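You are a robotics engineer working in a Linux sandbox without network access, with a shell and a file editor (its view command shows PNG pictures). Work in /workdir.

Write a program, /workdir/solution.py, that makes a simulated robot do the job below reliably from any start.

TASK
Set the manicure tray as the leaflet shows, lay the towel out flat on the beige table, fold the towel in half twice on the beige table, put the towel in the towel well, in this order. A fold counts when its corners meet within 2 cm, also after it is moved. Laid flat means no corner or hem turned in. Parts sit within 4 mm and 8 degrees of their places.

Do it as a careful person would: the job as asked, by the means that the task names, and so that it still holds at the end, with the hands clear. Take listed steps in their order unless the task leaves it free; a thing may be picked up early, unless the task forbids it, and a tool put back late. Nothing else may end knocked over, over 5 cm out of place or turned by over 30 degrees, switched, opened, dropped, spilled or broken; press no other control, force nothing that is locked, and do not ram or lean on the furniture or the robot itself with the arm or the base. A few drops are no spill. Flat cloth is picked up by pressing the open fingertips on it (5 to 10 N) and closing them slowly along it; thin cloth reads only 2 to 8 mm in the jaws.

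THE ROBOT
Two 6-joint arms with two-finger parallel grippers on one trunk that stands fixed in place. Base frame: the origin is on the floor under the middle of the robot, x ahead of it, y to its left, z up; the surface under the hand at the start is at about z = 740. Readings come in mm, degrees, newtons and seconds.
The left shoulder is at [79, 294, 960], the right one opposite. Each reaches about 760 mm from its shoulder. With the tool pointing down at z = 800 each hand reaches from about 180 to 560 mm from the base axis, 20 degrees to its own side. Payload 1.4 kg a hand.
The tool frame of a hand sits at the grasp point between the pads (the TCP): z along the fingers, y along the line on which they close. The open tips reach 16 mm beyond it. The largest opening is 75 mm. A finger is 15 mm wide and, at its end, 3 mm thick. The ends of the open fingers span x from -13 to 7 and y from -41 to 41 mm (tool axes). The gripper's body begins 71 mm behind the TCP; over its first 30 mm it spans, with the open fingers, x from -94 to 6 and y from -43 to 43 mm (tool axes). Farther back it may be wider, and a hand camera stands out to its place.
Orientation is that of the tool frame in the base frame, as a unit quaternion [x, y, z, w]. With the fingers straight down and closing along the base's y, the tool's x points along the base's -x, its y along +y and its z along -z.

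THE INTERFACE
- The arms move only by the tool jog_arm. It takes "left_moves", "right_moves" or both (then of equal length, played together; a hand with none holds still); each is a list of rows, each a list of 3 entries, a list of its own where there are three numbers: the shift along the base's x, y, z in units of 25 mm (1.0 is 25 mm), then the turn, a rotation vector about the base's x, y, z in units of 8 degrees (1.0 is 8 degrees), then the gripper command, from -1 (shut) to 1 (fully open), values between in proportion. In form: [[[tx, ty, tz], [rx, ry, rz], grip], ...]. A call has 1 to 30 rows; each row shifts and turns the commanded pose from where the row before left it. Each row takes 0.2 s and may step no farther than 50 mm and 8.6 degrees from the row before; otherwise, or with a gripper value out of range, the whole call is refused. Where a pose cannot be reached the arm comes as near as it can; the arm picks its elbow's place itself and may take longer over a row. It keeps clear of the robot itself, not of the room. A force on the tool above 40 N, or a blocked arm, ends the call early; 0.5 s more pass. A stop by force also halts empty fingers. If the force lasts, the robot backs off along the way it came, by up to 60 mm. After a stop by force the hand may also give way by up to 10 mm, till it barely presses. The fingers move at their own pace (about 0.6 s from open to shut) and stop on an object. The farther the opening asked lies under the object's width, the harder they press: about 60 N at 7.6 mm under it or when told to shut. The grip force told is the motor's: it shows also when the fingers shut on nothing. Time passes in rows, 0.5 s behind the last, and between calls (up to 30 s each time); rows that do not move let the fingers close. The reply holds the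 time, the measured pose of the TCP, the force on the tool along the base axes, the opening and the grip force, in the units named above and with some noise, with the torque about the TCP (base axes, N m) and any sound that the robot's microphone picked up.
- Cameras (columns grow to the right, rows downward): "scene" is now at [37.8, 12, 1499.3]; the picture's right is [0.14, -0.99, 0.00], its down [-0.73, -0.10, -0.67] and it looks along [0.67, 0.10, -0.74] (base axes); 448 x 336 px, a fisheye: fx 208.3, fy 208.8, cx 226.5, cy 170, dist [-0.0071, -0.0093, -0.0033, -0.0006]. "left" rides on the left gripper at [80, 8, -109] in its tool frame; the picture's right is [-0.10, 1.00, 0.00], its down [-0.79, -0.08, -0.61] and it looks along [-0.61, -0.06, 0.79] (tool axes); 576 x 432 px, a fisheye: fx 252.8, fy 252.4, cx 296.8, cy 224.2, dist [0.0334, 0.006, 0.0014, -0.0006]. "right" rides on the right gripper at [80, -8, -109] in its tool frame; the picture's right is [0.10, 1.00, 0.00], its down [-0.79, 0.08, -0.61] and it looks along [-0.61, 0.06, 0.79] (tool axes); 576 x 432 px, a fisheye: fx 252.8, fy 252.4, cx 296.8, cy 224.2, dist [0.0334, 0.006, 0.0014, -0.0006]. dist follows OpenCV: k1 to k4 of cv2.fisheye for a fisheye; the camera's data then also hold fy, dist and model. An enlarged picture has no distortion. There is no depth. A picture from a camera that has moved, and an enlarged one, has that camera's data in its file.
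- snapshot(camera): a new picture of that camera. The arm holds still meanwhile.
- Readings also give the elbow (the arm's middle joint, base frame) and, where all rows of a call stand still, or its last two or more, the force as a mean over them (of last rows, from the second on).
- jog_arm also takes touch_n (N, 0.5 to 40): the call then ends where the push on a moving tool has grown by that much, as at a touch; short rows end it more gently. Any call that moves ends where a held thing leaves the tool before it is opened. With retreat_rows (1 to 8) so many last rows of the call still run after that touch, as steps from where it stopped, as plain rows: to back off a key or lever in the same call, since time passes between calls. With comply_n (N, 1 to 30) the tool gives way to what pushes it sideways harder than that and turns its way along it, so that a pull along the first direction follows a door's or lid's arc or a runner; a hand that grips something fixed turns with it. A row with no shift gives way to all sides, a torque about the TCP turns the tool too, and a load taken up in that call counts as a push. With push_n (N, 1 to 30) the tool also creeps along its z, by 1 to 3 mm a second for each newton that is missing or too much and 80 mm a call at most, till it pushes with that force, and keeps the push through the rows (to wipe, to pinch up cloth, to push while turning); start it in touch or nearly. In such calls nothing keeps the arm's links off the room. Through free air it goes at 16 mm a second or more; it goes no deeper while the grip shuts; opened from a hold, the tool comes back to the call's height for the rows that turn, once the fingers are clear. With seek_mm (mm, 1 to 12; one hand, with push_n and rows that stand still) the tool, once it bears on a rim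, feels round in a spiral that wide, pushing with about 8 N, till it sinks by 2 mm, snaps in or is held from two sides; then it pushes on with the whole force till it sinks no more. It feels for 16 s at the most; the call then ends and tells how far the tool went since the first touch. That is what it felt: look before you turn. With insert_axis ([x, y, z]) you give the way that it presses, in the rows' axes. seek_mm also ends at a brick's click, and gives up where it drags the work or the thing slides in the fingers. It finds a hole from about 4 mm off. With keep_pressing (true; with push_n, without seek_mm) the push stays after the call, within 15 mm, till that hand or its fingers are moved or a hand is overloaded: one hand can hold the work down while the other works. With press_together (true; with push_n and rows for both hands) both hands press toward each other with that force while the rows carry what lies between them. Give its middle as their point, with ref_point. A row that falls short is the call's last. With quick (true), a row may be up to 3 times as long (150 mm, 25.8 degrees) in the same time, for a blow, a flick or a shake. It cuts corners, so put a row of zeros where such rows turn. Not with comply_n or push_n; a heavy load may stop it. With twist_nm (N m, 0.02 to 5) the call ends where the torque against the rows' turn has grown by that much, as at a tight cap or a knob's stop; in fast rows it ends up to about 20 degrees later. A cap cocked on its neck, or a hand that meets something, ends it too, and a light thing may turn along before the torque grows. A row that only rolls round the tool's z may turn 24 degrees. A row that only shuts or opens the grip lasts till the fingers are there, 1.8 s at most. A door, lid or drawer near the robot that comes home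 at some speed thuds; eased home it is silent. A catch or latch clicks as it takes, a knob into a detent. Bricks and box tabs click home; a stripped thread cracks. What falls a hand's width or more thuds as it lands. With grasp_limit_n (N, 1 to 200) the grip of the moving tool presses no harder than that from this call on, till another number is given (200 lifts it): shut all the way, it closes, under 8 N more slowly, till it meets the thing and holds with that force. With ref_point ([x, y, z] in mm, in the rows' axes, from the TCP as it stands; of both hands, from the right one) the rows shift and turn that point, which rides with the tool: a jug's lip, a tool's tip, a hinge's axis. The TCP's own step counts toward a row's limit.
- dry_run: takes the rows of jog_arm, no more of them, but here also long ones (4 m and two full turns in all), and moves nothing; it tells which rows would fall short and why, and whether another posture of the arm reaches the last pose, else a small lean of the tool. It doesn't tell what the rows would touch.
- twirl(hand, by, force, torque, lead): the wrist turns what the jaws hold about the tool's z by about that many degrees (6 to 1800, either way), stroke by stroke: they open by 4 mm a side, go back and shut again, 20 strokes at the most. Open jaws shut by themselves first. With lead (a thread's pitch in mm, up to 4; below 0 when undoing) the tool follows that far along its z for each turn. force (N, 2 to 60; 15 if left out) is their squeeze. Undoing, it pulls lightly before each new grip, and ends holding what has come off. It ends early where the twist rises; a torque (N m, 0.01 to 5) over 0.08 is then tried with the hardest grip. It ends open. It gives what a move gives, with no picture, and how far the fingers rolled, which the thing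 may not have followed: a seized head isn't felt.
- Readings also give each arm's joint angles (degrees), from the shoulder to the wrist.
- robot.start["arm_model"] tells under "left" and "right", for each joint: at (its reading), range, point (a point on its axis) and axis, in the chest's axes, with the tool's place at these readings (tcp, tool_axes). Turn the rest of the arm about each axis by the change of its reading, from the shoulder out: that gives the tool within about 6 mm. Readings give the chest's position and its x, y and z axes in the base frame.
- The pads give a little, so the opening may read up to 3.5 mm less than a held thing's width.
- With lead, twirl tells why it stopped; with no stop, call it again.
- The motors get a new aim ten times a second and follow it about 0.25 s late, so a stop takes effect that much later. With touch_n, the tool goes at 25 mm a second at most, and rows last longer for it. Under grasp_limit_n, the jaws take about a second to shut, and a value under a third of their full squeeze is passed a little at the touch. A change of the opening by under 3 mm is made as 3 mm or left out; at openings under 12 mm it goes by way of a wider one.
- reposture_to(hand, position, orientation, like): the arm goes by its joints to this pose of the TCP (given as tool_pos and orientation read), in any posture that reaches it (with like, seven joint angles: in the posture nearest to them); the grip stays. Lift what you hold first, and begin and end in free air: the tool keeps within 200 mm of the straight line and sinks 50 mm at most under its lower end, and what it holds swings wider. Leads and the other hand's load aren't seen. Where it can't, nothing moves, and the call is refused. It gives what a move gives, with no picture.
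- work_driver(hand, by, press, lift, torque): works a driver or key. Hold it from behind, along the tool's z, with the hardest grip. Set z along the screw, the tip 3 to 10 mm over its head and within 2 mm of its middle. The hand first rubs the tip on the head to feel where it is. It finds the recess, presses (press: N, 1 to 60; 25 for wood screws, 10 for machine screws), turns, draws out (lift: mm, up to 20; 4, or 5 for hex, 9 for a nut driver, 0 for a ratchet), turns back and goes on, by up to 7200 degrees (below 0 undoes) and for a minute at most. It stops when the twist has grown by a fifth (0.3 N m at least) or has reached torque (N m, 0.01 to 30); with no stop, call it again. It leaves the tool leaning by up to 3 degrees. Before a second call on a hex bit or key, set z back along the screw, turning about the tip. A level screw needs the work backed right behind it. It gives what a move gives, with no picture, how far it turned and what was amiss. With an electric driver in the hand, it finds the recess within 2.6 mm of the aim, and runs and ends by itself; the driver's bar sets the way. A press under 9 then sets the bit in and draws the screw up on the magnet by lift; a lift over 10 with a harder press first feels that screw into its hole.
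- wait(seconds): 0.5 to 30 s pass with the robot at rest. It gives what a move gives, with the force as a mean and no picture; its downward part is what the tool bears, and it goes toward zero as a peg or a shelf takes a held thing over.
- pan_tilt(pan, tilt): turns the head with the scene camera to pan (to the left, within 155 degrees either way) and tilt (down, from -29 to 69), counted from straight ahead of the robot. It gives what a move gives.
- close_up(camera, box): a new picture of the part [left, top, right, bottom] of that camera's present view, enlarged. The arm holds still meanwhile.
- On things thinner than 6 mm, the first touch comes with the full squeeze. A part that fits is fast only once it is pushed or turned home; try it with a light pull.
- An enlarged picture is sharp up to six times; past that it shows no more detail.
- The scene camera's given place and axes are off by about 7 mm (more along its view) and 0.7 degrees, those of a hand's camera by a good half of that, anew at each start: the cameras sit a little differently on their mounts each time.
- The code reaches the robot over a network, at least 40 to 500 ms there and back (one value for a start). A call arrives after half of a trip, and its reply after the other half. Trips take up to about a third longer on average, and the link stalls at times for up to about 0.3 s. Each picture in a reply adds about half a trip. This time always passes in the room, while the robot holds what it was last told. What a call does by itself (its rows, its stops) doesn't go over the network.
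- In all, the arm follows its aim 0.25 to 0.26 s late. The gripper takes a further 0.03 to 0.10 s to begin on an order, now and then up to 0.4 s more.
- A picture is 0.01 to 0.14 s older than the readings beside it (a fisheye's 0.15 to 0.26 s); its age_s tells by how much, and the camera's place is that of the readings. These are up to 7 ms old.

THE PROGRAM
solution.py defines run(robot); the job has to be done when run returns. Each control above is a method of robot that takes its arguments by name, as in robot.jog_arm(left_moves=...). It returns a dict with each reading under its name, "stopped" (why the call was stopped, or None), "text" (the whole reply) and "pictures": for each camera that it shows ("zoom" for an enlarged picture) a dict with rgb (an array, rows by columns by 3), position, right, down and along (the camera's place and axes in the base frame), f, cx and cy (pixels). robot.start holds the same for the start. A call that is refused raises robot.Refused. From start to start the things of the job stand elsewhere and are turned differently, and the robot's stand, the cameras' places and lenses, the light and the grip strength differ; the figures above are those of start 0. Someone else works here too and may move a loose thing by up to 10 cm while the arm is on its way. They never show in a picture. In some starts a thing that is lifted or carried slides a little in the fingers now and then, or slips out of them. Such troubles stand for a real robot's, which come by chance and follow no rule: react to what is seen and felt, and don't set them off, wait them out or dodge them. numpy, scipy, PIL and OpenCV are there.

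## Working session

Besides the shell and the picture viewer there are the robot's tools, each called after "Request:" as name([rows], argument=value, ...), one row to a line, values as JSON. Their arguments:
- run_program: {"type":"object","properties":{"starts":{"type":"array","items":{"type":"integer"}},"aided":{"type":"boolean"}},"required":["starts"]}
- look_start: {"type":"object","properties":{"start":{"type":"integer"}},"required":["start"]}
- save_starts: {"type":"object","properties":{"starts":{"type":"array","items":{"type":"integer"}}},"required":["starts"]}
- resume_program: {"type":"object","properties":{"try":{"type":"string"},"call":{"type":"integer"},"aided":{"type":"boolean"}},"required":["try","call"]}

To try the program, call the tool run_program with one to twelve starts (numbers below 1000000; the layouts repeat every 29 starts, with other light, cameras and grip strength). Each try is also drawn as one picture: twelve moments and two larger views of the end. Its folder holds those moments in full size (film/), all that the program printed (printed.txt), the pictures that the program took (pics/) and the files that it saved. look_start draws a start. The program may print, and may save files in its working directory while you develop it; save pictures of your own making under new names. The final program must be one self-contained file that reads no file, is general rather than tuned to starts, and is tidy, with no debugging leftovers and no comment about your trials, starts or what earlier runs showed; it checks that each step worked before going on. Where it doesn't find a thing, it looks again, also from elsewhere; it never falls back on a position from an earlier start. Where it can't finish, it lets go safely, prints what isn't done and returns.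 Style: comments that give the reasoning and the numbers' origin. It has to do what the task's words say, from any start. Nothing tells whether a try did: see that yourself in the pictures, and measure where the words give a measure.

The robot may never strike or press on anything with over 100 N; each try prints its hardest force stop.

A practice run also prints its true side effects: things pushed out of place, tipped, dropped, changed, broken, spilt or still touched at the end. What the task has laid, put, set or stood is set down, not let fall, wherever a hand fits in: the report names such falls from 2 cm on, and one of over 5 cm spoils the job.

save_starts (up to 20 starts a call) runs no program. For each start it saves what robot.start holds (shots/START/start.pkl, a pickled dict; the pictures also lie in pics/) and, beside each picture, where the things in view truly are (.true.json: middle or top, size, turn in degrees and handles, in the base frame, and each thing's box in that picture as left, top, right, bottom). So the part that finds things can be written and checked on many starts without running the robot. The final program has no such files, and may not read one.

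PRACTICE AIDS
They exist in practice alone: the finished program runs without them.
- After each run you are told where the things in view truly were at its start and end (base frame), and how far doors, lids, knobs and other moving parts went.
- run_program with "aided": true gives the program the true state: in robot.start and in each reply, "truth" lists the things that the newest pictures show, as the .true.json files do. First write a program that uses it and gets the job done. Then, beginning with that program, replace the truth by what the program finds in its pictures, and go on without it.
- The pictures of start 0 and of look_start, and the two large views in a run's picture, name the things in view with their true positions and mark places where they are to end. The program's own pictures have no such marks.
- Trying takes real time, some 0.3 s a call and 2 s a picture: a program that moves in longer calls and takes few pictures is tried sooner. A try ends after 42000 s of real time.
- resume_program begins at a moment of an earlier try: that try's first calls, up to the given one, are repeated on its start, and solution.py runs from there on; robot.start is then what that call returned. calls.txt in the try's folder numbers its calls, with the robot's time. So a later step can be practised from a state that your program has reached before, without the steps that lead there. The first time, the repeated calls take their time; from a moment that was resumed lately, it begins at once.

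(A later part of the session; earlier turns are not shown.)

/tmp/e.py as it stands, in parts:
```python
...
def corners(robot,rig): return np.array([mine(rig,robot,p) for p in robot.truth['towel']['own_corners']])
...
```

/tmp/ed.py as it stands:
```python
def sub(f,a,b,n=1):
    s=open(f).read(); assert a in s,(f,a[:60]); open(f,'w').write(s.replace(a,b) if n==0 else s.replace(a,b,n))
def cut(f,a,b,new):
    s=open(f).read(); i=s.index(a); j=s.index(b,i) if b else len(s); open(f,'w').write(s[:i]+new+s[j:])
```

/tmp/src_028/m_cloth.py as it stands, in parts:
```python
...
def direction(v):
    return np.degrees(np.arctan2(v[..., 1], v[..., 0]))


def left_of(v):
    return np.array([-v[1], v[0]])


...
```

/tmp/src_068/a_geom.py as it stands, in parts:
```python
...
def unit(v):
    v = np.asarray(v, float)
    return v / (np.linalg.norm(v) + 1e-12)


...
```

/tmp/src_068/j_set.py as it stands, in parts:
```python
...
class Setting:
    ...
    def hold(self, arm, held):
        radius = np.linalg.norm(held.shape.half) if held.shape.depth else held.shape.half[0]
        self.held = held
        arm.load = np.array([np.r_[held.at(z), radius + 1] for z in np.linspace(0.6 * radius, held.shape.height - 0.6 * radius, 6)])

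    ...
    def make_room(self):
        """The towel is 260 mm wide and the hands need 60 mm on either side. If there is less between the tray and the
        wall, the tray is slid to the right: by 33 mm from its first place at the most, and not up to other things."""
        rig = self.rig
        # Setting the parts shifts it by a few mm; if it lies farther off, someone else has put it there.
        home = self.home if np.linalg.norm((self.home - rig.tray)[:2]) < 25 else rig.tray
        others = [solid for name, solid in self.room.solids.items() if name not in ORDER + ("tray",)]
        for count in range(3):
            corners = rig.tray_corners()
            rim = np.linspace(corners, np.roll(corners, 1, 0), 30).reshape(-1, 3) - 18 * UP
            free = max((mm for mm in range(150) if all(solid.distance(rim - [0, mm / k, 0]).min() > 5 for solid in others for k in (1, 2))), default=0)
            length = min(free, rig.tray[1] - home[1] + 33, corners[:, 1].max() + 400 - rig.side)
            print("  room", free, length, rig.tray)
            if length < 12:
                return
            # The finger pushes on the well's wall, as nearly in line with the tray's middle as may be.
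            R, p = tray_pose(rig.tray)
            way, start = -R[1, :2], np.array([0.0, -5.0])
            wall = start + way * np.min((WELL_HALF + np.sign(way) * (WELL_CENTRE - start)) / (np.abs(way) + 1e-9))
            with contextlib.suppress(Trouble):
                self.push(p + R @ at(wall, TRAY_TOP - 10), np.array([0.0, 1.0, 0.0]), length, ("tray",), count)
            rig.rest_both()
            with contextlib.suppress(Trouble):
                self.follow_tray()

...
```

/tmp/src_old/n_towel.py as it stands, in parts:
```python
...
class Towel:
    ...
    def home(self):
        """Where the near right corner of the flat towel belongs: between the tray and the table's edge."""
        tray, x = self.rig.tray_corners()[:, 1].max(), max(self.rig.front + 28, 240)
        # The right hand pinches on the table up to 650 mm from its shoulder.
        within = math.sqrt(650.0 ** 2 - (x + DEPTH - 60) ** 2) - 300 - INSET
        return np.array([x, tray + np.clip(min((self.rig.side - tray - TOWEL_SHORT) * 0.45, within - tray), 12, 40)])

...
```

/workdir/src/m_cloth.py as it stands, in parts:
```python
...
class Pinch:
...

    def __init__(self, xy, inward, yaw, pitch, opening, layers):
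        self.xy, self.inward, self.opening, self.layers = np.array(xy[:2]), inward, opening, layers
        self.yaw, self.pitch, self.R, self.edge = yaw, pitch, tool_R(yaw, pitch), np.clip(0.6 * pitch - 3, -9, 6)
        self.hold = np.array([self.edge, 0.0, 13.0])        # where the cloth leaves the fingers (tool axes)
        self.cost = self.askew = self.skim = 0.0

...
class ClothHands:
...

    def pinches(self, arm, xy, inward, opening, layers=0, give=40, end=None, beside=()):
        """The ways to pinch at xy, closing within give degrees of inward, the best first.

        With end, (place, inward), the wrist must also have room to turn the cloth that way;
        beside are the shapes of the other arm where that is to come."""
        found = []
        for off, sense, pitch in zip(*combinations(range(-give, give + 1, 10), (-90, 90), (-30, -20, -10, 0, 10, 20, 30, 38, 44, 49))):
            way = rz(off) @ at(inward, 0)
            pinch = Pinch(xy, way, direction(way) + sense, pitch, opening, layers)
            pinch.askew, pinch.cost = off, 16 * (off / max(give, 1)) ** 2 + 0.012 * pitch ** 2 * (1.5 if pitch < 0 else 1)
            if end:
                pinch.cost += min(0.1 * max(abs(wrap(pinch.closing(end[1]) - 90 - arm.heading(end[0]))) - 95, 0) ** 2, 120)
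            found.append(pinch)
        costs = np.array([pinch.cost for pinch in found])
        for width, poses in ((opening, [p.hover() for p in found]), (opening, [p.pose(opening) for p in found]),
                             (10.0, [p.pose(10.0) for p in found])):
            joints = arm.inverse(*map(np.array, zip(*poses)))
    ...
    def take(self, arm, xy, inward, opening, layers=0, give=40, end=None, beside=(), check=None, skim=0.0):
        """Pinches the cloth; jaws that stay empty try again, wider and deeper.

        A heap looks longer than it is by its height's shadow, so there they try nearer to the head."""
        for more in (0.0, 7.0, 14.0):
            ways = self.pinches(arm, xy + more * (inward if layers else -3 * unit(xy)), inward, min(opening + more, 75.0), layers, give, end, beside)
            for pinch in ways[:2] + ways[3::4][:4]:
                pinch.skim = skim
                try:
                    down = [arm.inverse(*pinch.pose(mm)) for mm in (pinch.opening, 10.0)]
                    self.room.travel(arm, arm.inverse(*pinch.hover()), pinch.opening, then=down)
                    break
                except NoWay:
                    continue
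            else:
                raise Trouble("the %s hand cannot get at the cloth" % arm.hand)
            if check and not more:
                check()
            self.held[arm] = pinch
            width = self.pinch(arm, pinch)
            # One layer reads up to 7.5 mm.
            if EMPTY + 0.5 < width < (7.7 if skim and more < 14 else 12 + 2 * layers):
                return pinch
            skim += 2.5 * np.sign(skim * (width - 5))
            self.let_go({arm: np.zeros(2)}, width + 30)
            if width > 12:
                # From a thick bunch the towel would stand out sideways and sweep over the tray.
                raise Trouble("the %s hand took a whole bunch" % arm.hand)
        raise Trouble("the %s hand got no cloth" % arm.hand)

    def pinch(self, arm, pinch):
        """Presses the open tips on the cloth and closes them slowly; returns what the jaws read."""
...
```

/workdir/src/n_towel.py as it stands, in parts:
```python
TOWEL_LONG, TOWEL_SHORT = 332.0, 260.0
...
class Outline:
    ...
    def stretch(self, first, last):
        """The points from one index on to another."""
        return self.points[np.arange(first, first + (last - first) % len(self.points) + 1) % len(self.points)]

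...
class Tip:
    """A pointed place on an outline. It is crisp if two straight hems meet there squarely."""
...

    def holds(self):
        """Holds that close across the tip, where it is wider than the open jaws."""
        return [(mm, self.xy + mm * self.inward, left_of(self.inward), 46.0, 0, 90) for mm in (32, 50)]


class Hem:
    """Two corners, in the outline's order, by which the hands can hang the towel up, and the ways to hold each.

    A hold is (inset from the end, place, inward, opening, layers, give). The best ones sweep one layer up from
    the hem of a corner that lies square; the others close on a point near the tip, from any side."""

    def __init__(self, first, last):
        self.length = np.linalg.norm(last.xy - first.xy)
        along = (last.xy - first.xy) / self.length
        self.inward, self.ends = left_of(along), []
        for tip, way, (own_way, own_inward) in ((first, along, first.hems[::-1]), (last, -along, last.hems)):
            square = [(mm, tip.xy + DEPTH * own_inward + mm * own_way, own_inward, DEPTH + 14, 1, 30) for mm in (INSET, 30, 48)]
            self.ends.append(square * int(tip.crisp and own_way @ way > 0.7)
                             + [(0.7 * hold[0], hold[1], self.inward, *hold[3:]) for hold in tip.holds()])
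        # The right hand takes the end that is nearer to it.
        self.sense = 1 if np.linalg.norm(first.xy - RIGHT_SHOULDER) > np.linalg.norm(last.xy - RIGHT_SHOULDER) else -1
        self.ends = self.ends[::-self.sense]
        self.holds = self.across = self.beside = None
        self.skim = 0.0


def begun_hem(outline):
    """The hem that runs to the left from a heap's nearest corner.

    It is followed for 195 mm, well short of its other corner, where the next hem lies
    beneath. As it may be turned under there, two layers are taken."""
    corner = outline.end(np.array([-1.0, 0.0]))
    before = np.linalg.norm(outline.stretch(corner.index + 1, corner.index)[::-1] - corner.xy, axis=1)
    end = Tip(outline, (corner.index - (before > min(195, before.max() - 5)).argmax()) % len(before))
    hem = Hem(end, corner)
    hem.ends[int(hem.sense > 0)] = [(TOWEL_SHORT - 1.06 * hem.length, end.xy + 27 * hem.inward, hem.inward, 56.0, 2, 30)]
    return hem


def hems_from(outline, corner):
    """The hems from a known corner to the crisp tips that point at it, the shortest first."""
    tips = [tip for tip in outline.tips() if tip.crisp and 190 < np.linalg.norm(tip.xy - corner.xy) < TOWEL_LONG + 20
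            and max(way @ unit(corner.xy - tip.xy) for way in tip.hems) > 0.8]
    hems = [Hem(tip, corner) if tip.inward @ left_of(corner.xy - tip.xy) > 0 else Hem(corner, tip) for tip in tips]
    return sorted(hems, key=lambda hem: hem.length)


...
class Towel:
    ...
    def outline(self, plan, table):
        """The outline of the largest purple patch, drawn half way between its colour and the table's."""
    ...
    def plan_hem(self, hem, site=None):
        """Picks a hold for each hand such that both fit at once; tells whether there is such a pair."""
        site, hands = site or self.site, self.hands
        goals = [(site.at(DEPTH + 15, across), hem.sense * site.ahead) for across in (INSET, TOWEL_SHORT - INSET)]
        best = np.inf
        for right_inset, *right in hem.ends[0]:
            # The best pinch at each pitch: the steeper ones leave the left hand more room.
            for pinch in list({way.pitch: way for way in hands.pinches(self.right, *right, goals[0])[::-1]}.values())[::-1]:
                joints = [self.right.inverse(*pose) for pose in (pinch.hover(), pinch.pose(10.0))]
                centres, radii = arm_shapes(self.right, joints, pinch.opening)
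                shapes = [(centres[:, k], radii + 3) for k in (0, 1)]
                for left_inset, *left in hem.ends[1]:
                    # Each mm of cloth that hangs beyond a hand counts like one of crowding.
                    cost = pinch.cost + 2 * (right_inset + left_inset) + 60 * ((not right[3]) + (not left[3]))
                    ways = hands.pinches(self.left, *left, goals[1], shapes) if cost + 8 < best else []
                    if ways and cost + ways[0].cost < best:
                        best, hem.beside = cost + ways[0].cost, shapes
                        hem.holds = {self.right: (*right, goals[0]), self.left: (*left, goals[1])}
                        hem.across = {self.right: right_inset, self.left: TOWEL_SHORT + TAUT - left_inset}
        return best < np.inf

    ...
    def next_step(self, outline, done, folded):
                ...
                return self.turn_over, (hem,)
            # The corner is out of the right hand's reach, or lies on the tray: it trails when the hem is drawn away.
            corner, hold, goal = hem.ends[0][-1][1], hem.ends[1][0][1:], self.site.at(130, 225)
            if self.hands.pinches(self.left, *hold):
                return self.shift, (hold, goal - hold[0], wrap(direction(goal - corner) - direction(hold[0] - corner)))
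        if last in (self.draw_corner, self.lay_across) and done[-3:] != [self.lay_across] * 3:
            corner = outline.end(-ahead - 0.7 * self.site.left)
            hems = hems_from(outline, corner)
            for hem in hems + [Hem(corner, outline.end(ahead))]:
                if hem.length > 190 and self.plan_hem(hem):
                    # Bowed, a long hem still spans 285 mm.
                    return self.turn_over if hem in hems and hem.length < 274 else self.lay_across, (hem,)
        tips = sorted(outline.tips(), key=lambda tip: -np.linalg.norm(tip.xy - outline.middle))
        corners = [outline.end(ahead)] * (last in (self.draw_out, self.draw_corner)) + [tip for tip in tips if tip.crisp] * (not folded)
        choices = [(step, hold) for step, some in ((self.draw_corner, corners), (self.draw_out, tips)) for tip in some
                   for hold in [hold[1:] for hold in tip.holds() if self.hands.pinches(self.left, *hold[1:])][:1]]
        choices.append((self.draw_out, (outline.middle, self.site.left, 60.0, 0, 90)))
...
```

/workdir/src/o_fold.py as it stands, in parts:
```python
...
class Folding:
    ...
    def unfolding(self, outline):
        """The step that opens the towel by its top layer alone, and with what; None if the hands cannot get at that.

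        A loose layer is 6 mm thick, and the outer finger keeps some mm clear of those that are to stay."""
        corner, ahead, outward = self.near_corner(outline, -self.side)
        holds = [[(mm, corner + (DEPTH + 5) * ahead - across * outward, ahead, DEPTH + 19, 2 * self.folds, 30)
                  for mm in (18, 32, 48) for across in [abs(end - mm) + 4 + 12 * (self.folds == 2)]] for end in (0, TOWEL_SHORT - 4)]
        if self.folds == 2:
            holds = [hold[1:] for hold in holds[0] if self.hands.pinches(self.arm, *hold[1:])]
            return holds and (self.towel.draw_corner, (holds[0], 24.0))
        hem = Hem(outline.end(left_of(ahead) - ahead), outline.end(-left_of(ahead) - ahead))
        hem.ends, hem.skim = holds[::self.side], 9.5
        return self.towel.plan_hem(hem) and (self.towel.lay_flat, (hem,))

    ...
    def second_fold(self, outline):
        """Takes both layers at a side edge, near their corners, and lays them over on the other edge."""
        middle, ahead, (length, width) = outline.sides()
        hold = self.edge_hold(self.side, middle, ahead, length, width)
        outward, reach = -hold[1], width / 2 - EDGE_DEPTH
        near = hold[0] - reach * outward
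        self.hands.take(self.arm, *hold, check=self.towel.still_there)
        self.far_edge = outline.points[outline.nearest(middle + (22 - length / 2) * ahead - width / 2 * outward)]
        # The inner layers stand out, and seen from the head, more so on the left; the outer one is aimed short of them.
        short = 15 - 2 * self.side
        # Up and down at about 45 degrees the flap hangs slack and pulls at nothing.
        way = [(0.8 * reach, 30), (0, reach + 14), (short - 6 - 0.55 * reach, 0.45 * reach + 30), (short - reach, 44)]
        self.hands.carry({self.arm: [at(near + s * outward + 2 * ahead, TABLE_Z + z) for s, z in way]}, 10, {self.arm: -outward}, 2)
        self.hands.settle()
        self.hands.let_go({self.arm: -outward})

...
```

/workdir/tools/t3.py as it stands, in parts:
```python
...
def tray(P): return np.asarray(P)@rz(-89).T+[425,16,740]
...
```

View /workdir/v/m.png

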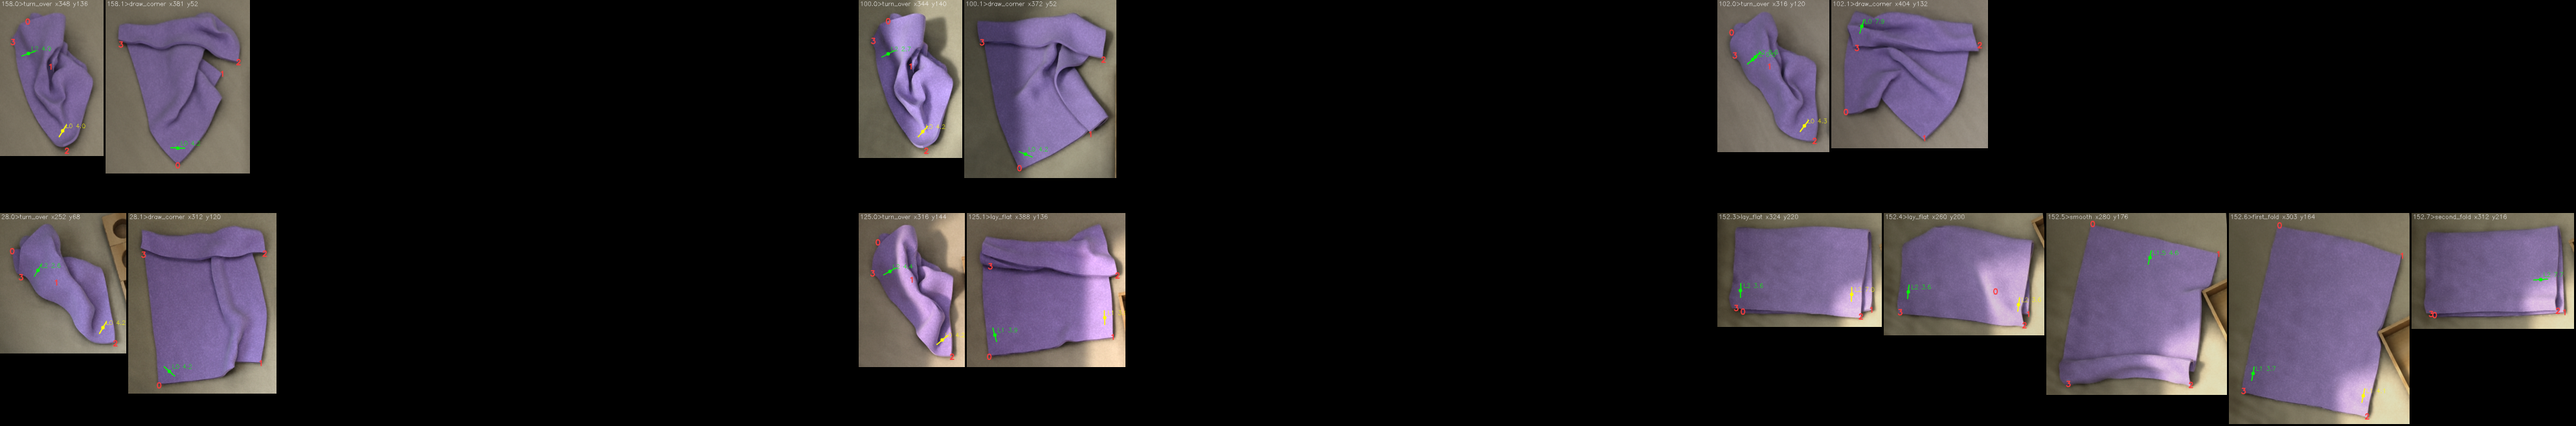

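```bash
cd /workdir && python - <<'E'
import sys; sys.path.insert(0,'/tmp')
from ed import *
f='src/n_towel.py'
sub(f,'''    the hem of a corner that lies square; the others close on a point near the tip, from any side."""

    def __init__(self, first, last):''','''    the hem of a corner that lies square; the others close on a point near the tip, from any side. Unless the
    corners are opposite ones, the weave runs at 45 degrees to a tip; held otherwise, the towel's side curls in."""

    def __init__(self, first, last, opposite=False):''')
sub(f,'''            self.ends.append(square * int(tip.crisp and own_way @ way > 0.7)
                             + [(0.7 * hold[0], hold[1], self.inward, *hold[3:]) for hold in tip.holds()])''','''            weave = self.inward if opposite else unit(tip.inward + (way @ along) * left_of(tip.inward))
            self.ends.append(square * int(tip.crisp and own_way @ way > 0.3) + [(0.7 * hold[0], hold[1], weave, *hold[3:]) for hold in tip.holds()])''')
cut(f,'def begun_hem(','def hems_from(','''def begun_hem(outline):
    """The hem that runs to the left from a heap's nearest corner.

    It is followed for 183 mm, well short of its other corner, where the next hem lies
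    beneath. As it may be turned under there, two layers are taken."""
    corner = outline.end(np.array([-1.0, 0.0]))
    before = np.linalg.norm(outline.stretch(corner.index + 1, corner.index)[::-1] - corner.xy, axis=1)
    end = Tip(outline, (corner.index - (before > min(183, before.max() - 5)).argmax()) % len(before))
    if not corner.crisp:
        corner.square_up(outline)
    hem = Hem(end, corner)
    hem.ends[int(hem.sense > 0)] = [(TOWEL_SHORT - 1.08 * hem.length, end.xy + 30 * hem.inward, hem.inward, 58.0, 2, 30)]
    return hem


''')
sub(f,'''    def holds(self):
        """Holds that close''','''    def square_up(self, outline):
        """Takes a curled or blunt tip for a right angle whose second side lies true."""
        side = unit(outline.stretch(self.index + 60, self.index + 80).mean(0) - outline.stretch(self.index + 20, self.index + 40).mean(0))
        self.hems, self.inward, self.crisp = (left_of(side), side), unit(left_of(side) + side), True
        self.xy = (outline.stretch(self.index - 40, self.index + 40) @ np.transpose(self.hems)).min(0) @ self.hems

    def holds(self):
        """Holds that close''')
sub(f,"[Hem(corner, outline.end(ahead))]","[Hem(corner, outline.end(ahead), last == self.draw_corner)]")
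sub(f,"hands.pinches(self.right, *right, goals[0])[::-1]","hands.pinches(self.right, *right, goals[0], (), hem.skim)[::-1]")
sub(f,"hands.pinches(self.left, *left, goals[1], shapes)","hands.pinches(self.left, *left, goals[1], shapes, hem.skim)")
f='src/m_cloth.py'
sub(f,"give=40, end=None, beside=()):","give=40, end=None, beside=(), skim=0.0):")
sub(f,"    def __init__(self, xy, inward, yaw, pitch, opening, layers):\n        self.xy, self.inward, self.opening, self.layers = np.array(xy[:2]), inward, opening, layers","    def __init__(self, xy, inward, yaw, pitch, opening, layers, skim):\n        self.xy, self.inward, self.opening, self.layers, self.skim = np.array(xy[:2]), inward, opening, layers, skim")
sub(f,"self.cost = self.askew = self.skim = 0.0","self.cost = self.askew = 0.0")
sub(f,"direction(way) + sense, pitch, opening, layers)","direction(way) + sense, pitch, opening, layers, skim)")
sub(f,'''            ways = self.pinches(arm, xy + more * (inward if layers else -3 * unit(xy)), inward, min(opening + more, 75.0), layers, give, end, beside)
''','''            deeper = xy + more * (inward if layers else -3 * unit(xy))
            ways = self.pinches(arm, deeper, inward, min(opening + more, 75.0), layers, give, end, beside, skim)
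''')
sub(f,"                pinch.skim = skim\n","")
sub(f,"# One layer reads up to 7.5 mm.","# One layer mostly reads 4 to 6 mm, and two read 7 or more.")
sub(f,"(7.7 if skim","(6.8 if skim")
f='src/o_fold.py'
sub(f,"holds[::self.side], 9.5","holds[::self.side], 10.5")
sub(f,"short = 15 - 2 * self.side","short = 13.5 - 2.5 * self.side")
f='src/j_set.py'
sub(f,'''            length = min(free, rig.tray[1] - home[1] + 33, corners[:, 1].max() + 400 - rig.side)''','''            # A push may go 15 mm farther than meant, so it is made in two parts.
            length = min(free, 20, rig.tray[1] - home[1] + 33, corners[:, 1].max() + 400 - rig.side)''')
sub(f,"            if length < 12:\n                return\n            # The finger","            if length < 10:\n                return\n            # The finger")
E
grep -l slide exp*.py; cat exp28.py exp31.py | cut -c1-220; grep -h -A1 ' slide' runs/*/log.txt | cut -c1-200 | head -30
```

```text
exp22.py
def run(robot):
    robot=Counted(robot); r=robot.snapshot(camera='scene'); im=r['pictures']['scene']['rgb']
    cv2.imwrite('t01.png',cv2.resize(im[0:336,40:340],None,fx=2,fy=2,interpolation=cv2.INTER_CUBIC)[...,::-1])
    print(robot.start['left_tool_pos'],robot.start['left_opening'],robot.truth['towel']['own_corners'])
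VAR=dict(slack=-3.0,order=None,drop=22.0)
def offs(robot,F,tag):
    F.rig.overview(); c=corners(robot,F.rig); A=np.c_[F.landed.ahead,F.landed.left]
    print(tag,((c[:,:2]-F.landed.origin)@A).round(1).tolist(),c[:,2].round().tolist(),[(a.hand[0],((F.hands.holding(a)[:2]-F.landed.origin)@A).round(1).tolist(),a.force.round(1).tolist()) for a in F.hands.held])
def ending(robot,F):
    hem,landed,T,H=F.hem,F.landed,F.towel,F.hands; R,L=T.right,T.left
    print(VAR,'span %.1f'%hem.span,'cmd %.1f'%(hem.across[L]-hem.across[R]))
    offs(robot,F,'before')
    if VAR['slack'] is not None:
        d=(hem.across[L]-hem.across[R]-hem.span+VAR['slack'])/2; hem.across={R:hem.across[R]+d,L:hem.across[L]-d}
    Towel.carry_hem(T,hem,[(166,130),(104,86),(DEPTH-2,VAR['drop'])],10,1,site=landed); H.settle(); offs(robot,F,'at let')
    for group in ([[R,L]] if not VAR['order'] else [[R],[L]] if VAR['order']=='r' else [[L],[R]]):
        H.let_go({a:-landed.ahead for a in group}); offs(robot,F,'after')
    raise SystemError
def run(robot):
    robot=Counted(robot); o=restore(robot)
    try:
        if isinstance(o,Folding): return ending(robot,o)
        rig=o; rig.table=None; S=Setting(rig); S.follow_tray=lambda:None; F=Folding(S); T=F.towel; F.follow_tray(); ch=T.carry_hem; take=T.hands.carry
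        def carry(*a,**k):
            if len(T.hands.held)==2 and not hasattr(F,'span'): F.span=np.linalg.norm(T.hands.holding(T.left)-T.hands.holding(T.right))
            return take(*a,**k)
        def carry_hem(hem,way,*a,site=None,**k):
            if way[-1][1]!=DROP: return ch(hem,way,*a,site=site,**k)
            hem.span=F.span; F.hem,F.landed=hem,site; checkpoint(robot,'r%d'%robot.n,F); ending(robot,F)
        T.carry_hem=carry_hem; T.hands.carry=carry
        step,args=F.choose(T.look(),[T.turn_over,T.lay_flat]); step(*args)
    except SystemError: pass
 slide [425.7 241.8] [ 0. 10.] 2 z 15.1 [ 0.3 -0.2  3.9] [[1.1, 4.2, -1.1], [1.5, 9.3, -1.5], [1.5, 9.6, -1.5], [1.2, 9.8, -1.3]]
fold slid call 132 t 323 [[391, 224, 760], [386, 216, 748], [384, 224, 743], [394, 238, 766]] open 0.28 top 780.0 sides [15  9 29 15] area 255 rect [189. 147.]
--
 slide [426.7 250.1] [  0. -10.] 2 z 14.8 [-0.5  1.2  4.7] [[-0.8, -3.2, 0.6], [-1.3, -8.5, 0.8], [-1.4, -10.1, 0.7]]
fold slid call 144 t 348 [[391, 214, 759], [386, 206, 748], [383, 214, 743], [392, 228, 765]] open 0.28 top 779.0 sides [14  9 27 15] area 256 rect [189. 146.]
--
 slide [425.2 242.1] [10.  0.] 2 z 15.3 [ 1.2 -0.3  3. ] [[1.2, 0.1, -0.6], [8.3, -0.5, -0.5], [10.3, -0.2, -0.2]]
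fold slid call 158 t 374 [[399, 214, 759], [394, 205, 747], [392, 213, 743], [400, 228, 765]] open 0.28 top 779.0 sides [15  9 28 15] area 255 rect [189. 146.]
--
 slide [433.4 241.2] [ 0. 10.] 4 z 13.9 [ 0.2 -0.6  4.4] [[0.6, 2.6, -0.8], [0.5, 8.3, -0.8], [0.5, 10.4, -0.9]]
fold slid call 171 t 401 [[396, 225, 758], [391, 217, 747], [389, 225, 743], [397, 239, 765]] open 0.28 top 778.0 sides [14  9 27 15] area 256 rect [189. 147.]
--
 slide [304.  255.8] [-10.   0.] 2 z 7.5 [ 0.1 -2.   6.1] [[-1.0, 0.7, -0.4], [-3.5, -0.1, -0.5], [-10.2, 0.5, 0.1]]
fold slid call 115 t 307 [[256, 374, 747], [273, 122, 750], [271, 132, 743], [267, 389, 744]] open 0.53 top 761.0 sides [252  12 257  18] area 445 rect [177. 268.]
--
 slide [295.3 255.9] [10.  0.] 2 z 7.8 [-0.4  1.1  4.8] [[0.8, 0.0, -0.1], [7.4, -0.2, -0.4], [10.2, 0.1, -0.3]]
fold slid call 129 t 335 [[257, 372, 746], [273, 123, 750], [271, 133, 743], [267, 387, 744]] open 0.52 top 761.0 sides [249  12 254  18] area 441 rect [177. 267.]
--
 slide [297.9 255.4] [ 0. 10.] 2 z 7.4 [-0.1 -0.9  5.8] [[1.0, 3.0, -0.5], [2.0, 9.5, -0.4], [1.9, 9.7, -0.6], [1.6, 11.0, -0.3]]
fold slid call 144 t 367 [[260, 378, 746], [270, 132, 750], [269, 142, 743], [272, 393, 744]] open 0.51 top 761.0 sides [246  12 251  19] area 442 rect [177. 267.]
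--
 slide [299.2 261. ] [  0. -10.] 4 z 6.6 [-0.6 -3.2  7.2] [[-0.0, -1.5, 0.2], [-0.3, -7.2, 0.7], [-0.4, -9.3, 0.7]]
fold slid call 158 t 398 [[258, 374, 747], [273, 128, 750], [271, 138, 743], [269, 389, 744]] open 0.51 top 761.0 sides [246  12 251  18] area 443 rect [177. 267.]
--
 slide [299.4 258.5] [-10.   0.] 4 z 6.8 [-0.4 -2.5  6.9] [[-0.8, 0.3, -0.2], [-2.0, -0.2, 0.1], [-8.6, 0.7, 0.4], [-8.7, 0.6, 0.1]]
fold slid call 173 t 429 [[255, 376, 747], [272, 125, 750], [270, 135, 743], [266, 391, 744]] open 0.53 top 761.0 sides [251  12 256  18] area 447 rect [177. 268.]
```

```bash
cd /workdir && sed -n 1,235p src/j_set.py
```

```text
ORDER = ("lotion", "cleanser", "block", "file", "cup", "jar", "pot", "pusher")      # the leaflet's steps 2 to 5, two parts each
PAD = np.array([-2.0, 0.0, 4.0])                # where a part's axis crosses the pads (tool axes)
PART_GRIP = 22.0                                # newtons that hold the heaviest bottle firmly and don't harm plastic
# Where to feel for a hole, in mm along and across the camera's sight: a picture tells least along it.
# The holes' play and chamfers take up 2.5 mm either way.
PECKS = ((0, 0), (3.5, 0), (-3.5, 0), (0, 0), (7, 0), (-7, 0), (2, 3), (-2, -3), (-2, 3), (2, -3), (10, 0), (-10, 0))


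class Grasps:
    """The ways to hold a shape, as tool poses in its own axes, by kind and by turn.

    The pads close across its axis, the hand leaning from it by some angle. The turns
    of one kind look alike, so it may be taken with one of them and set down with another."""

    def __init__(self, shape):
        self.turns = np.arange(0, 360, 15 if shape.depth is None else 90 if shape.depth == 1 else 180)
        leans = (-135, -120, -105, -90, -75, -55, -45, -30, -15, 0, 15, 30, 42, 52, 62, 75, 90, 105, 120, 135)
        side, lean, height = combinations((0, 90) if len(self.turns) == 2 else (0,), leans, shape.grips)
        self.R = rz(side[:, None] + self.turns) @ (ry(-lean) @ DOWN_TOOL)[:, None]
        self.p = height[:, None, None] * UP - self.R @ PAD
        self.width = 2 * np.where(side, *shape.half)
        # The hand backs off till its tips are past the end or the side, and a little more.
        cos, sin = np.abs(np.cos(np.radians(lean))) + 1e-6, np.abs(np.sin(np.radians(lean))) + 1e-6
        to_end = np.where(np.abs(lean) < 90, shape.height - height, height)
        self.back = np.maximum(np.minimum(to_end / cos, (shape.half[0] + 8 * cos) / sin) + 32, 48)
        # With a lean of 15 degrees the camera sees both the part's foot and the tray well.
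        self.cost = np.minimum(0.008 * (lean - 15) ** 2, 45) + 0.25 * side + 0.1 * np.abs(height - shape.height / 2)


class Move:
    """A planned way to take a part: the tool's pose, the part's width in the jaws and their opening
    round it, how far the hand backs off, and where the part is to go."""

    def __init__(self, cost, arm=None, part=None, pose=None, width=0.0, opening=0.0, back=0.0, goal=None):
        self.cost, self.arm, self.part, self.pose, self.goal = cost, arm, part, pose, goal
        self.width, self.opening, self.back = width, opening, back

    def hover(self):
        return self.pose[0] - self.back * self.pose[1][:, 2], self.pose[1]


class Setting:
    """Puts the parts in their holes."""

    def __init__(self, rig):
        self.rig, self.room, self.finder = rig, rig.room, Finder(rig)
        self.home = rig.tray                    # where the tray stood at first
        self.held = None                        # the part in the hand, in the tool's axes
        self.failures = dict.fromkeys(ORDER, 0)
        self.sure = set()                       # the parts that a hand has seen standing in their holes
        self.unclear = None                     # a part that the hand's camera did not make out where it was thought to be

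    def hole(self, name, tray=None):
        R, p = tray or tray_pose(self.rig.tray)
        return Thing(SHAPES[name], p + R @ at(HOLES[name], TRAY_FLOOR), R)

    def is_set(self, name):
        part = self.finder.parts.get(name)
        return name in self.sure or (bool(part) and np.linalg.norm(part.p - self.hole(name).p) < 6 and part.tilt < 8)

    def filled(self):
        return [name for name in ORDER if self.is_set(name)]

    def follow_tray(self):
        """Looks whether the tray has been moved; what stands in it has then gone along."""
        rig, filled = self.rig, self.filled()
        rig.overview()
        fit = fit_tray(rig.close_view(rig.tray_corners()), rig.tray, filled)
        place = tray_place(fit if fit.count > 130 and fit.share > 0.45 else rig.find_tray(filled))
        if (np.abs(wrap(place - rig.tray)) > [3.0, 3.0, 1.0]).any():
            rig.set_tray(place)
            for name in filled:
                self.finder.note(name, self.hole(name))

    def rate(self, arm, name, foot, p, R, opening, back, most, spare):
        """Tool poses round a part whose foot is there, raised by up to most mm till the tips clear what is under them, and their costs.

        They must keep spare mm off things, and spare degrees off the joints' limits."""
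        tips = p[:, None] + np.transpose(combinations([-9, 6], np.r_[-1, -0.6, 0.6, 1] * (opening / 2 + 3), [TIP])) @ np.swapaxes(R, 1, 2)
        rise = np.maximum((self.room.floor(tips, 2.0) + 1.5 - tips[..., 2]).max(1), 0)
        p, cost, away = p + rise[:, None] * UP, 1.5 * rise + 999 * (rise > most + 3 - spare), back[:, None] * R[..., 2]
        sight_line = foot + 25 * UP + np.linspace(0.15, 0.6, 4)[:, None, None] * (p + R @ arm.mount[0] - foot)
        for other in set(ORDER) & set(self.room.solids) - {name}:
            cost += 15 * (self.room.solids[other].distance(sight_line) < 5).any(0)
        for k, point in enumerate((p, p - away / 2, p - away, p + 45 * UP)):
            joints = arm.inverse(point, R)
            cost[arm.margin(joints) < spare] = 999
            some = cost < 300
            if some.any():
                gaps, shapes = self.room.gaps_to_things(arm, joints[some], opening, (name,) + LOW_THINGS)
                gaps = np.minimum(gaps, gaps_between(shapes, self.room.other_arm(arm)))
                low = (shapes[0][0][..., 2] - shapes[1] - self.room.floor(shapes[0][0], 2.0)).min(1)
                cost[some] += (strain(arm, joints[some]) + 0.12 * np.clip(18 - gaps, 0, None) ** 2) * (1, 0.3, 0.3, 0.3)[k]
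                cost[some] += 999 * ((gaps < spare) | (low < spare - 2))
        return p, cost

    def rate_grasps(self, arm, name, part, room, most, spare):
        grasps = Grasps(part.shape)
        if 0 < part.tilt < 8:
            # What leans in a holder is straightened by the jaws; held aslant it would jam there.
            part = Thing(part.shape, part.at(HOLE_DEPTH / 2) - HOLE_DEPTH / 2 * UP, rot(np.cross(part.R[:, 2], UP)) @ part.R)
        p, R = part.p + grasps.p @ part.R.T, part.R @ grasps.R
        p, cost = self.rate(arm, name, part.p, p.reshape(-1, 3), R.reshape(-1, 3, 3), grasps.width.max() + 2 * room,
                            np.repeat(grasps.back, len(grasps.turns)), most, spare)
        return p.reshape(grasps.p.shape), R, cost.reshape(grasps.p.shape[:2])

    def plan(self, name, part, goal, arms, spare, stay=0.1):
        """The best way for one of these arms to take the part so that it can also set it down at goal.

        stay is the cost of each degree that the arm has to turn for it."""
        shape, best = part.shape, Move(300.0)
        grasps, parts = Grasps(shape), [part]
        # After each failure other grasps get a chance.
        liking = grasps.cost + np.random.default_rng(self.failures[name]).uniform(0, 12 * self.failures[name], len(grasps.cost))
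        if shape.depth is None:
            across = unit(np.cross(part.R[:, 2], -UP if part.tilt > 8 else [1, 0, 0]))
            parts = [Thing(shape, part.p, np.c_[np.cross(across, part.R[:, 2]), across, part.R[:, 2]])]
        elif shape.depth == 1 and part.tilt > 45:
            parts.append(Thing(shape, part.at(shape.height), part.R @ rx(180)))
        for arm in arms:
            setting = liking + self.rate_grasps(arm, name, goal, 5.0, 6.0 if goal.tilt < 45 else 14.0, spare)[2].min(1) + 20 * (arm.hand == "left")
            for part, room in ((part, room) for part in parts for room in (9.0, 5.0) if setting.min() + 4 * (9 - room) < best.cost):
                p, R, cost = self.rate_grasps(arm, name, part, room, 14.0 if shape.half[1] < 8 else 8.0, spare)
                hover = arm.inverse(p - grasps.back[:, None, None] * R[..., 2], R)
                cost += setting[:, None] + 4 * (9 - room) + np.minimum(stay * np.abs(hover - arm.joints()).max(-1), 60)
                k = np.unravel_index(cost.argmin(), cost.shape)
                if cost[k] < best.cost:
                    best = Move(cost[k], arm, part, (p[k], R[k]), grasps.width[k[0]], 2 * (shape.half[0] + room), grasps.back[k[0]], goal)
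        return best

    def stops(self, name):
        """Places in the empty towel well where a part can be stood, or laid, to be taken anew."""
        shape, (R, p) = SHAPES[name], tray_pose(self.rig.tray)
        spots = [p + R @ at(WELL_CENTRE + [u, 0], TRAY_FLOOR) for u in (-45, 45)]
        stood = [Thing(shape, spot, rz(turn)) for spot in spots for turn in (0, 45)[:1 + (shape.depth == 1)] if shape.half.min() > 10]
        middle = p + R @ at(WELL_CENTRE, TRAY_FLOOR + shape.half[1])
        return stood + [Thing(shape, middle - axes[:, 2] * shape.height / 2, axes) for axes in rz(np.arange(0, 360, 45)) @ ry(90) @ rz(90)]

    def choose(self, name, spare):
        """The best next move for a part: into its hole, or else to a stop from where it can go there."""
        part, hole, arms = self.finder.parts[name], self.hole(name), list(self.rig.arms.values())[::-1]
        best = self.plan(name, part, hole, arms, spare)
        least = best.cost if best.arm else 500.0
        for stop in self.stops(name):
            # Setting down and taking anew is a risk of its own, the more so for a part that lies.
            detour = 80 + 50 * (stop.tilt > 45) + 100 * (part.shape.half[1] < 8)
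            first = self.plan(name, part, stop, arms, spare) if detour < least else best
            if first.arm and first.cost + detour < least:
                second = self.plan(name, stop, hole, arms, spare + 1.5)
                if second.arm and first.cost + detour + second.cost < least:
                    least, best = first.cost + detour + second.cost, first
        return best

    def look_again(self, arm, name, sight):
        """Refits the part and its neighbours from the hand, which makes up for the arm's own errors there."""
        finder, part = self.finder, self.finder.parts[name]
        for other, neighbour in list(finder.parts.items()):
            if neighbour and other != name and not self.is_set(other) and np.linalg.norm(neighbour.middle - part.middle) < 110:
                found = finder.rested(neighbour, [sight])
                finder.note(other, found if found.quality > SEEN else neighbour)
        close = [finder.closer(arm, sight, part)]
        found = finder.rested(part, close)
        if found.quality < SEEN:
            around = finder.best_of([part], [sight], shifts(*[np.arange(-20, 21, 4)] * 2), 2.5, spread(np.eye(3), (10, 10, 4), 10), 1)
            found = max(found, finder.rested(around, close), key=lambda thing: thing.quality)
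        if found.quality > SEEN - 0.1:
            finder.note(name, found)
        elif part is not self.unclear:
            # If the head still finds it there, it has not been moved, and this view is just a poor one.
            self.unclear = part
            raise Trouble("the %s is no longer there" % name)
        return finder.parts[name]

    def pick(self, name, move):
        """Takes the part and lifts it; returns the move as it was made."""
        arm, shape = move.arm, SHAPES[name]
        for _ in range(3):
            hover = arm.inverse(*move.hover())
            wide = next((mm for mm in (75.0, 55.0) if mm > move.opening and self.room.gaps(arm, [hover], mm)[0] > 10), move.opening)
            self.room.travel(arm, hover, wide, then=[arm.inverse(*move.pose)])
            arm.jaws(wide)
            sight = self.finder.hand_sight(arm)
            move = self.plan(name, self.look_again(arm, name, sight), move.goal, [arm], 0.0, stay=3.0)
            if not move.arm:
                raise Trouble("the hand cannot get at the %s" % name)
            if (np.array(pose_gap(arm.pose(), move.hover())) < (15, 10)).all():
                break
        else:
            raise Trouble("the %s looks different from each side" % name)
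        p, R = move.pose
        arm.through([move.hover()], opening=move.opening, still=2)
        arm.through([(p - (move.back - 12) * R[:, 2], R)], step=10.0)
        arm.settle(p - (move.back - 12) * R[:, 2], R, mm=1.2, tries=3)
        arm.through([(p - 5 * R[:, 2], R)], step=8.0)
        arm.settle(p, R, mm=1.0, tries=3)
        if move.part.tilt > 80 and shape.half[1] < 8:
            self.lower(arm, p - 4 * UP, R)
        width = arm.jaws(0, rows=6, grasp_limit_n=PART_GRIP)
        if not max(EMPTY, 0.5 * move.width) < width < move.width + 4:
            self.release(arm, move.opening, move.back)
            raise Trouble("the jaws did not close on the %s" % name)
        # Closing has moved the part into the plane between the pads.
        p, R = arm.pose()
        axes, middle = R.T @ move.part.R, (move.part.middle - p) @ R * [1, 0, 1]
        axes = rot(np.cross(axes[:, 2], unit(axes[:, 2] * [1, 0, 1]))) @ axes
        if name == "block":
            # The foam is squeezed all along.
            axes, shape = axes @ rz(90 * (abs(axes[1, 0]) > 0.7)), block_shape(width / 25)
        self.hold(arm, Thing(shape, middle - axes[:, 2] * shape.height / 2, axes))
        self.finder.note(name, None)
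        self.sure.discard(name)
        if move.part.tilt < 20 and self.room.floor(move.part.p, 0.0) > move.part.p[2] + 9:
            self.draw_out(name, move, sight)
        arm.through([(p + 45 * UP, R)], step=7.0, still=2)
        return move

    def draw_out(self, name, move, sight):
        """Lifts a part out of its holder or hole. The board is so light that a little friction takes it along:
        so the part goes up in a spiral, which frees it from each wall in turn, and the board is looked at afterwards."""
        arm, (p, R), prior = move.arm, move.arm.pose(), spread(np.eye(3), (6, 6, 0.1), (0.1, 0.1, 2))
        spiral = [(p + rz(90 * k) @ [1.5, 0, 2 * k], rz(2.5 * math.sin(k)) @ R) for k in range(1, 14)]
        arm.through(spiral + [(p + 38 * UP, R)], step=5.0, still=2)
        before = self.finder.board.fitted([sight], prior, (8, 5, 3, 2))
        after = before.fitted([self.finder.hand_sight(arm)], prior, (8, 5, 3, 2))
        print("  board %.2f %.2f" % (before.quality, after.quality))
        if before.quality > 0.2 and after.quality < 0.4 * before.quality:
            arm.through([(p, R)], step=4.0, still=2)
            self.release(arm, move.opening, move.back)
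            self.finder.note(name, move.part)
            raise Trouble("the %s is stuck in its holder" % name)

    def hold(self, arm, held):
        radius = np.linalg.norm(held.shape.half) if held.shape.depth else held.shape.half[0]
```

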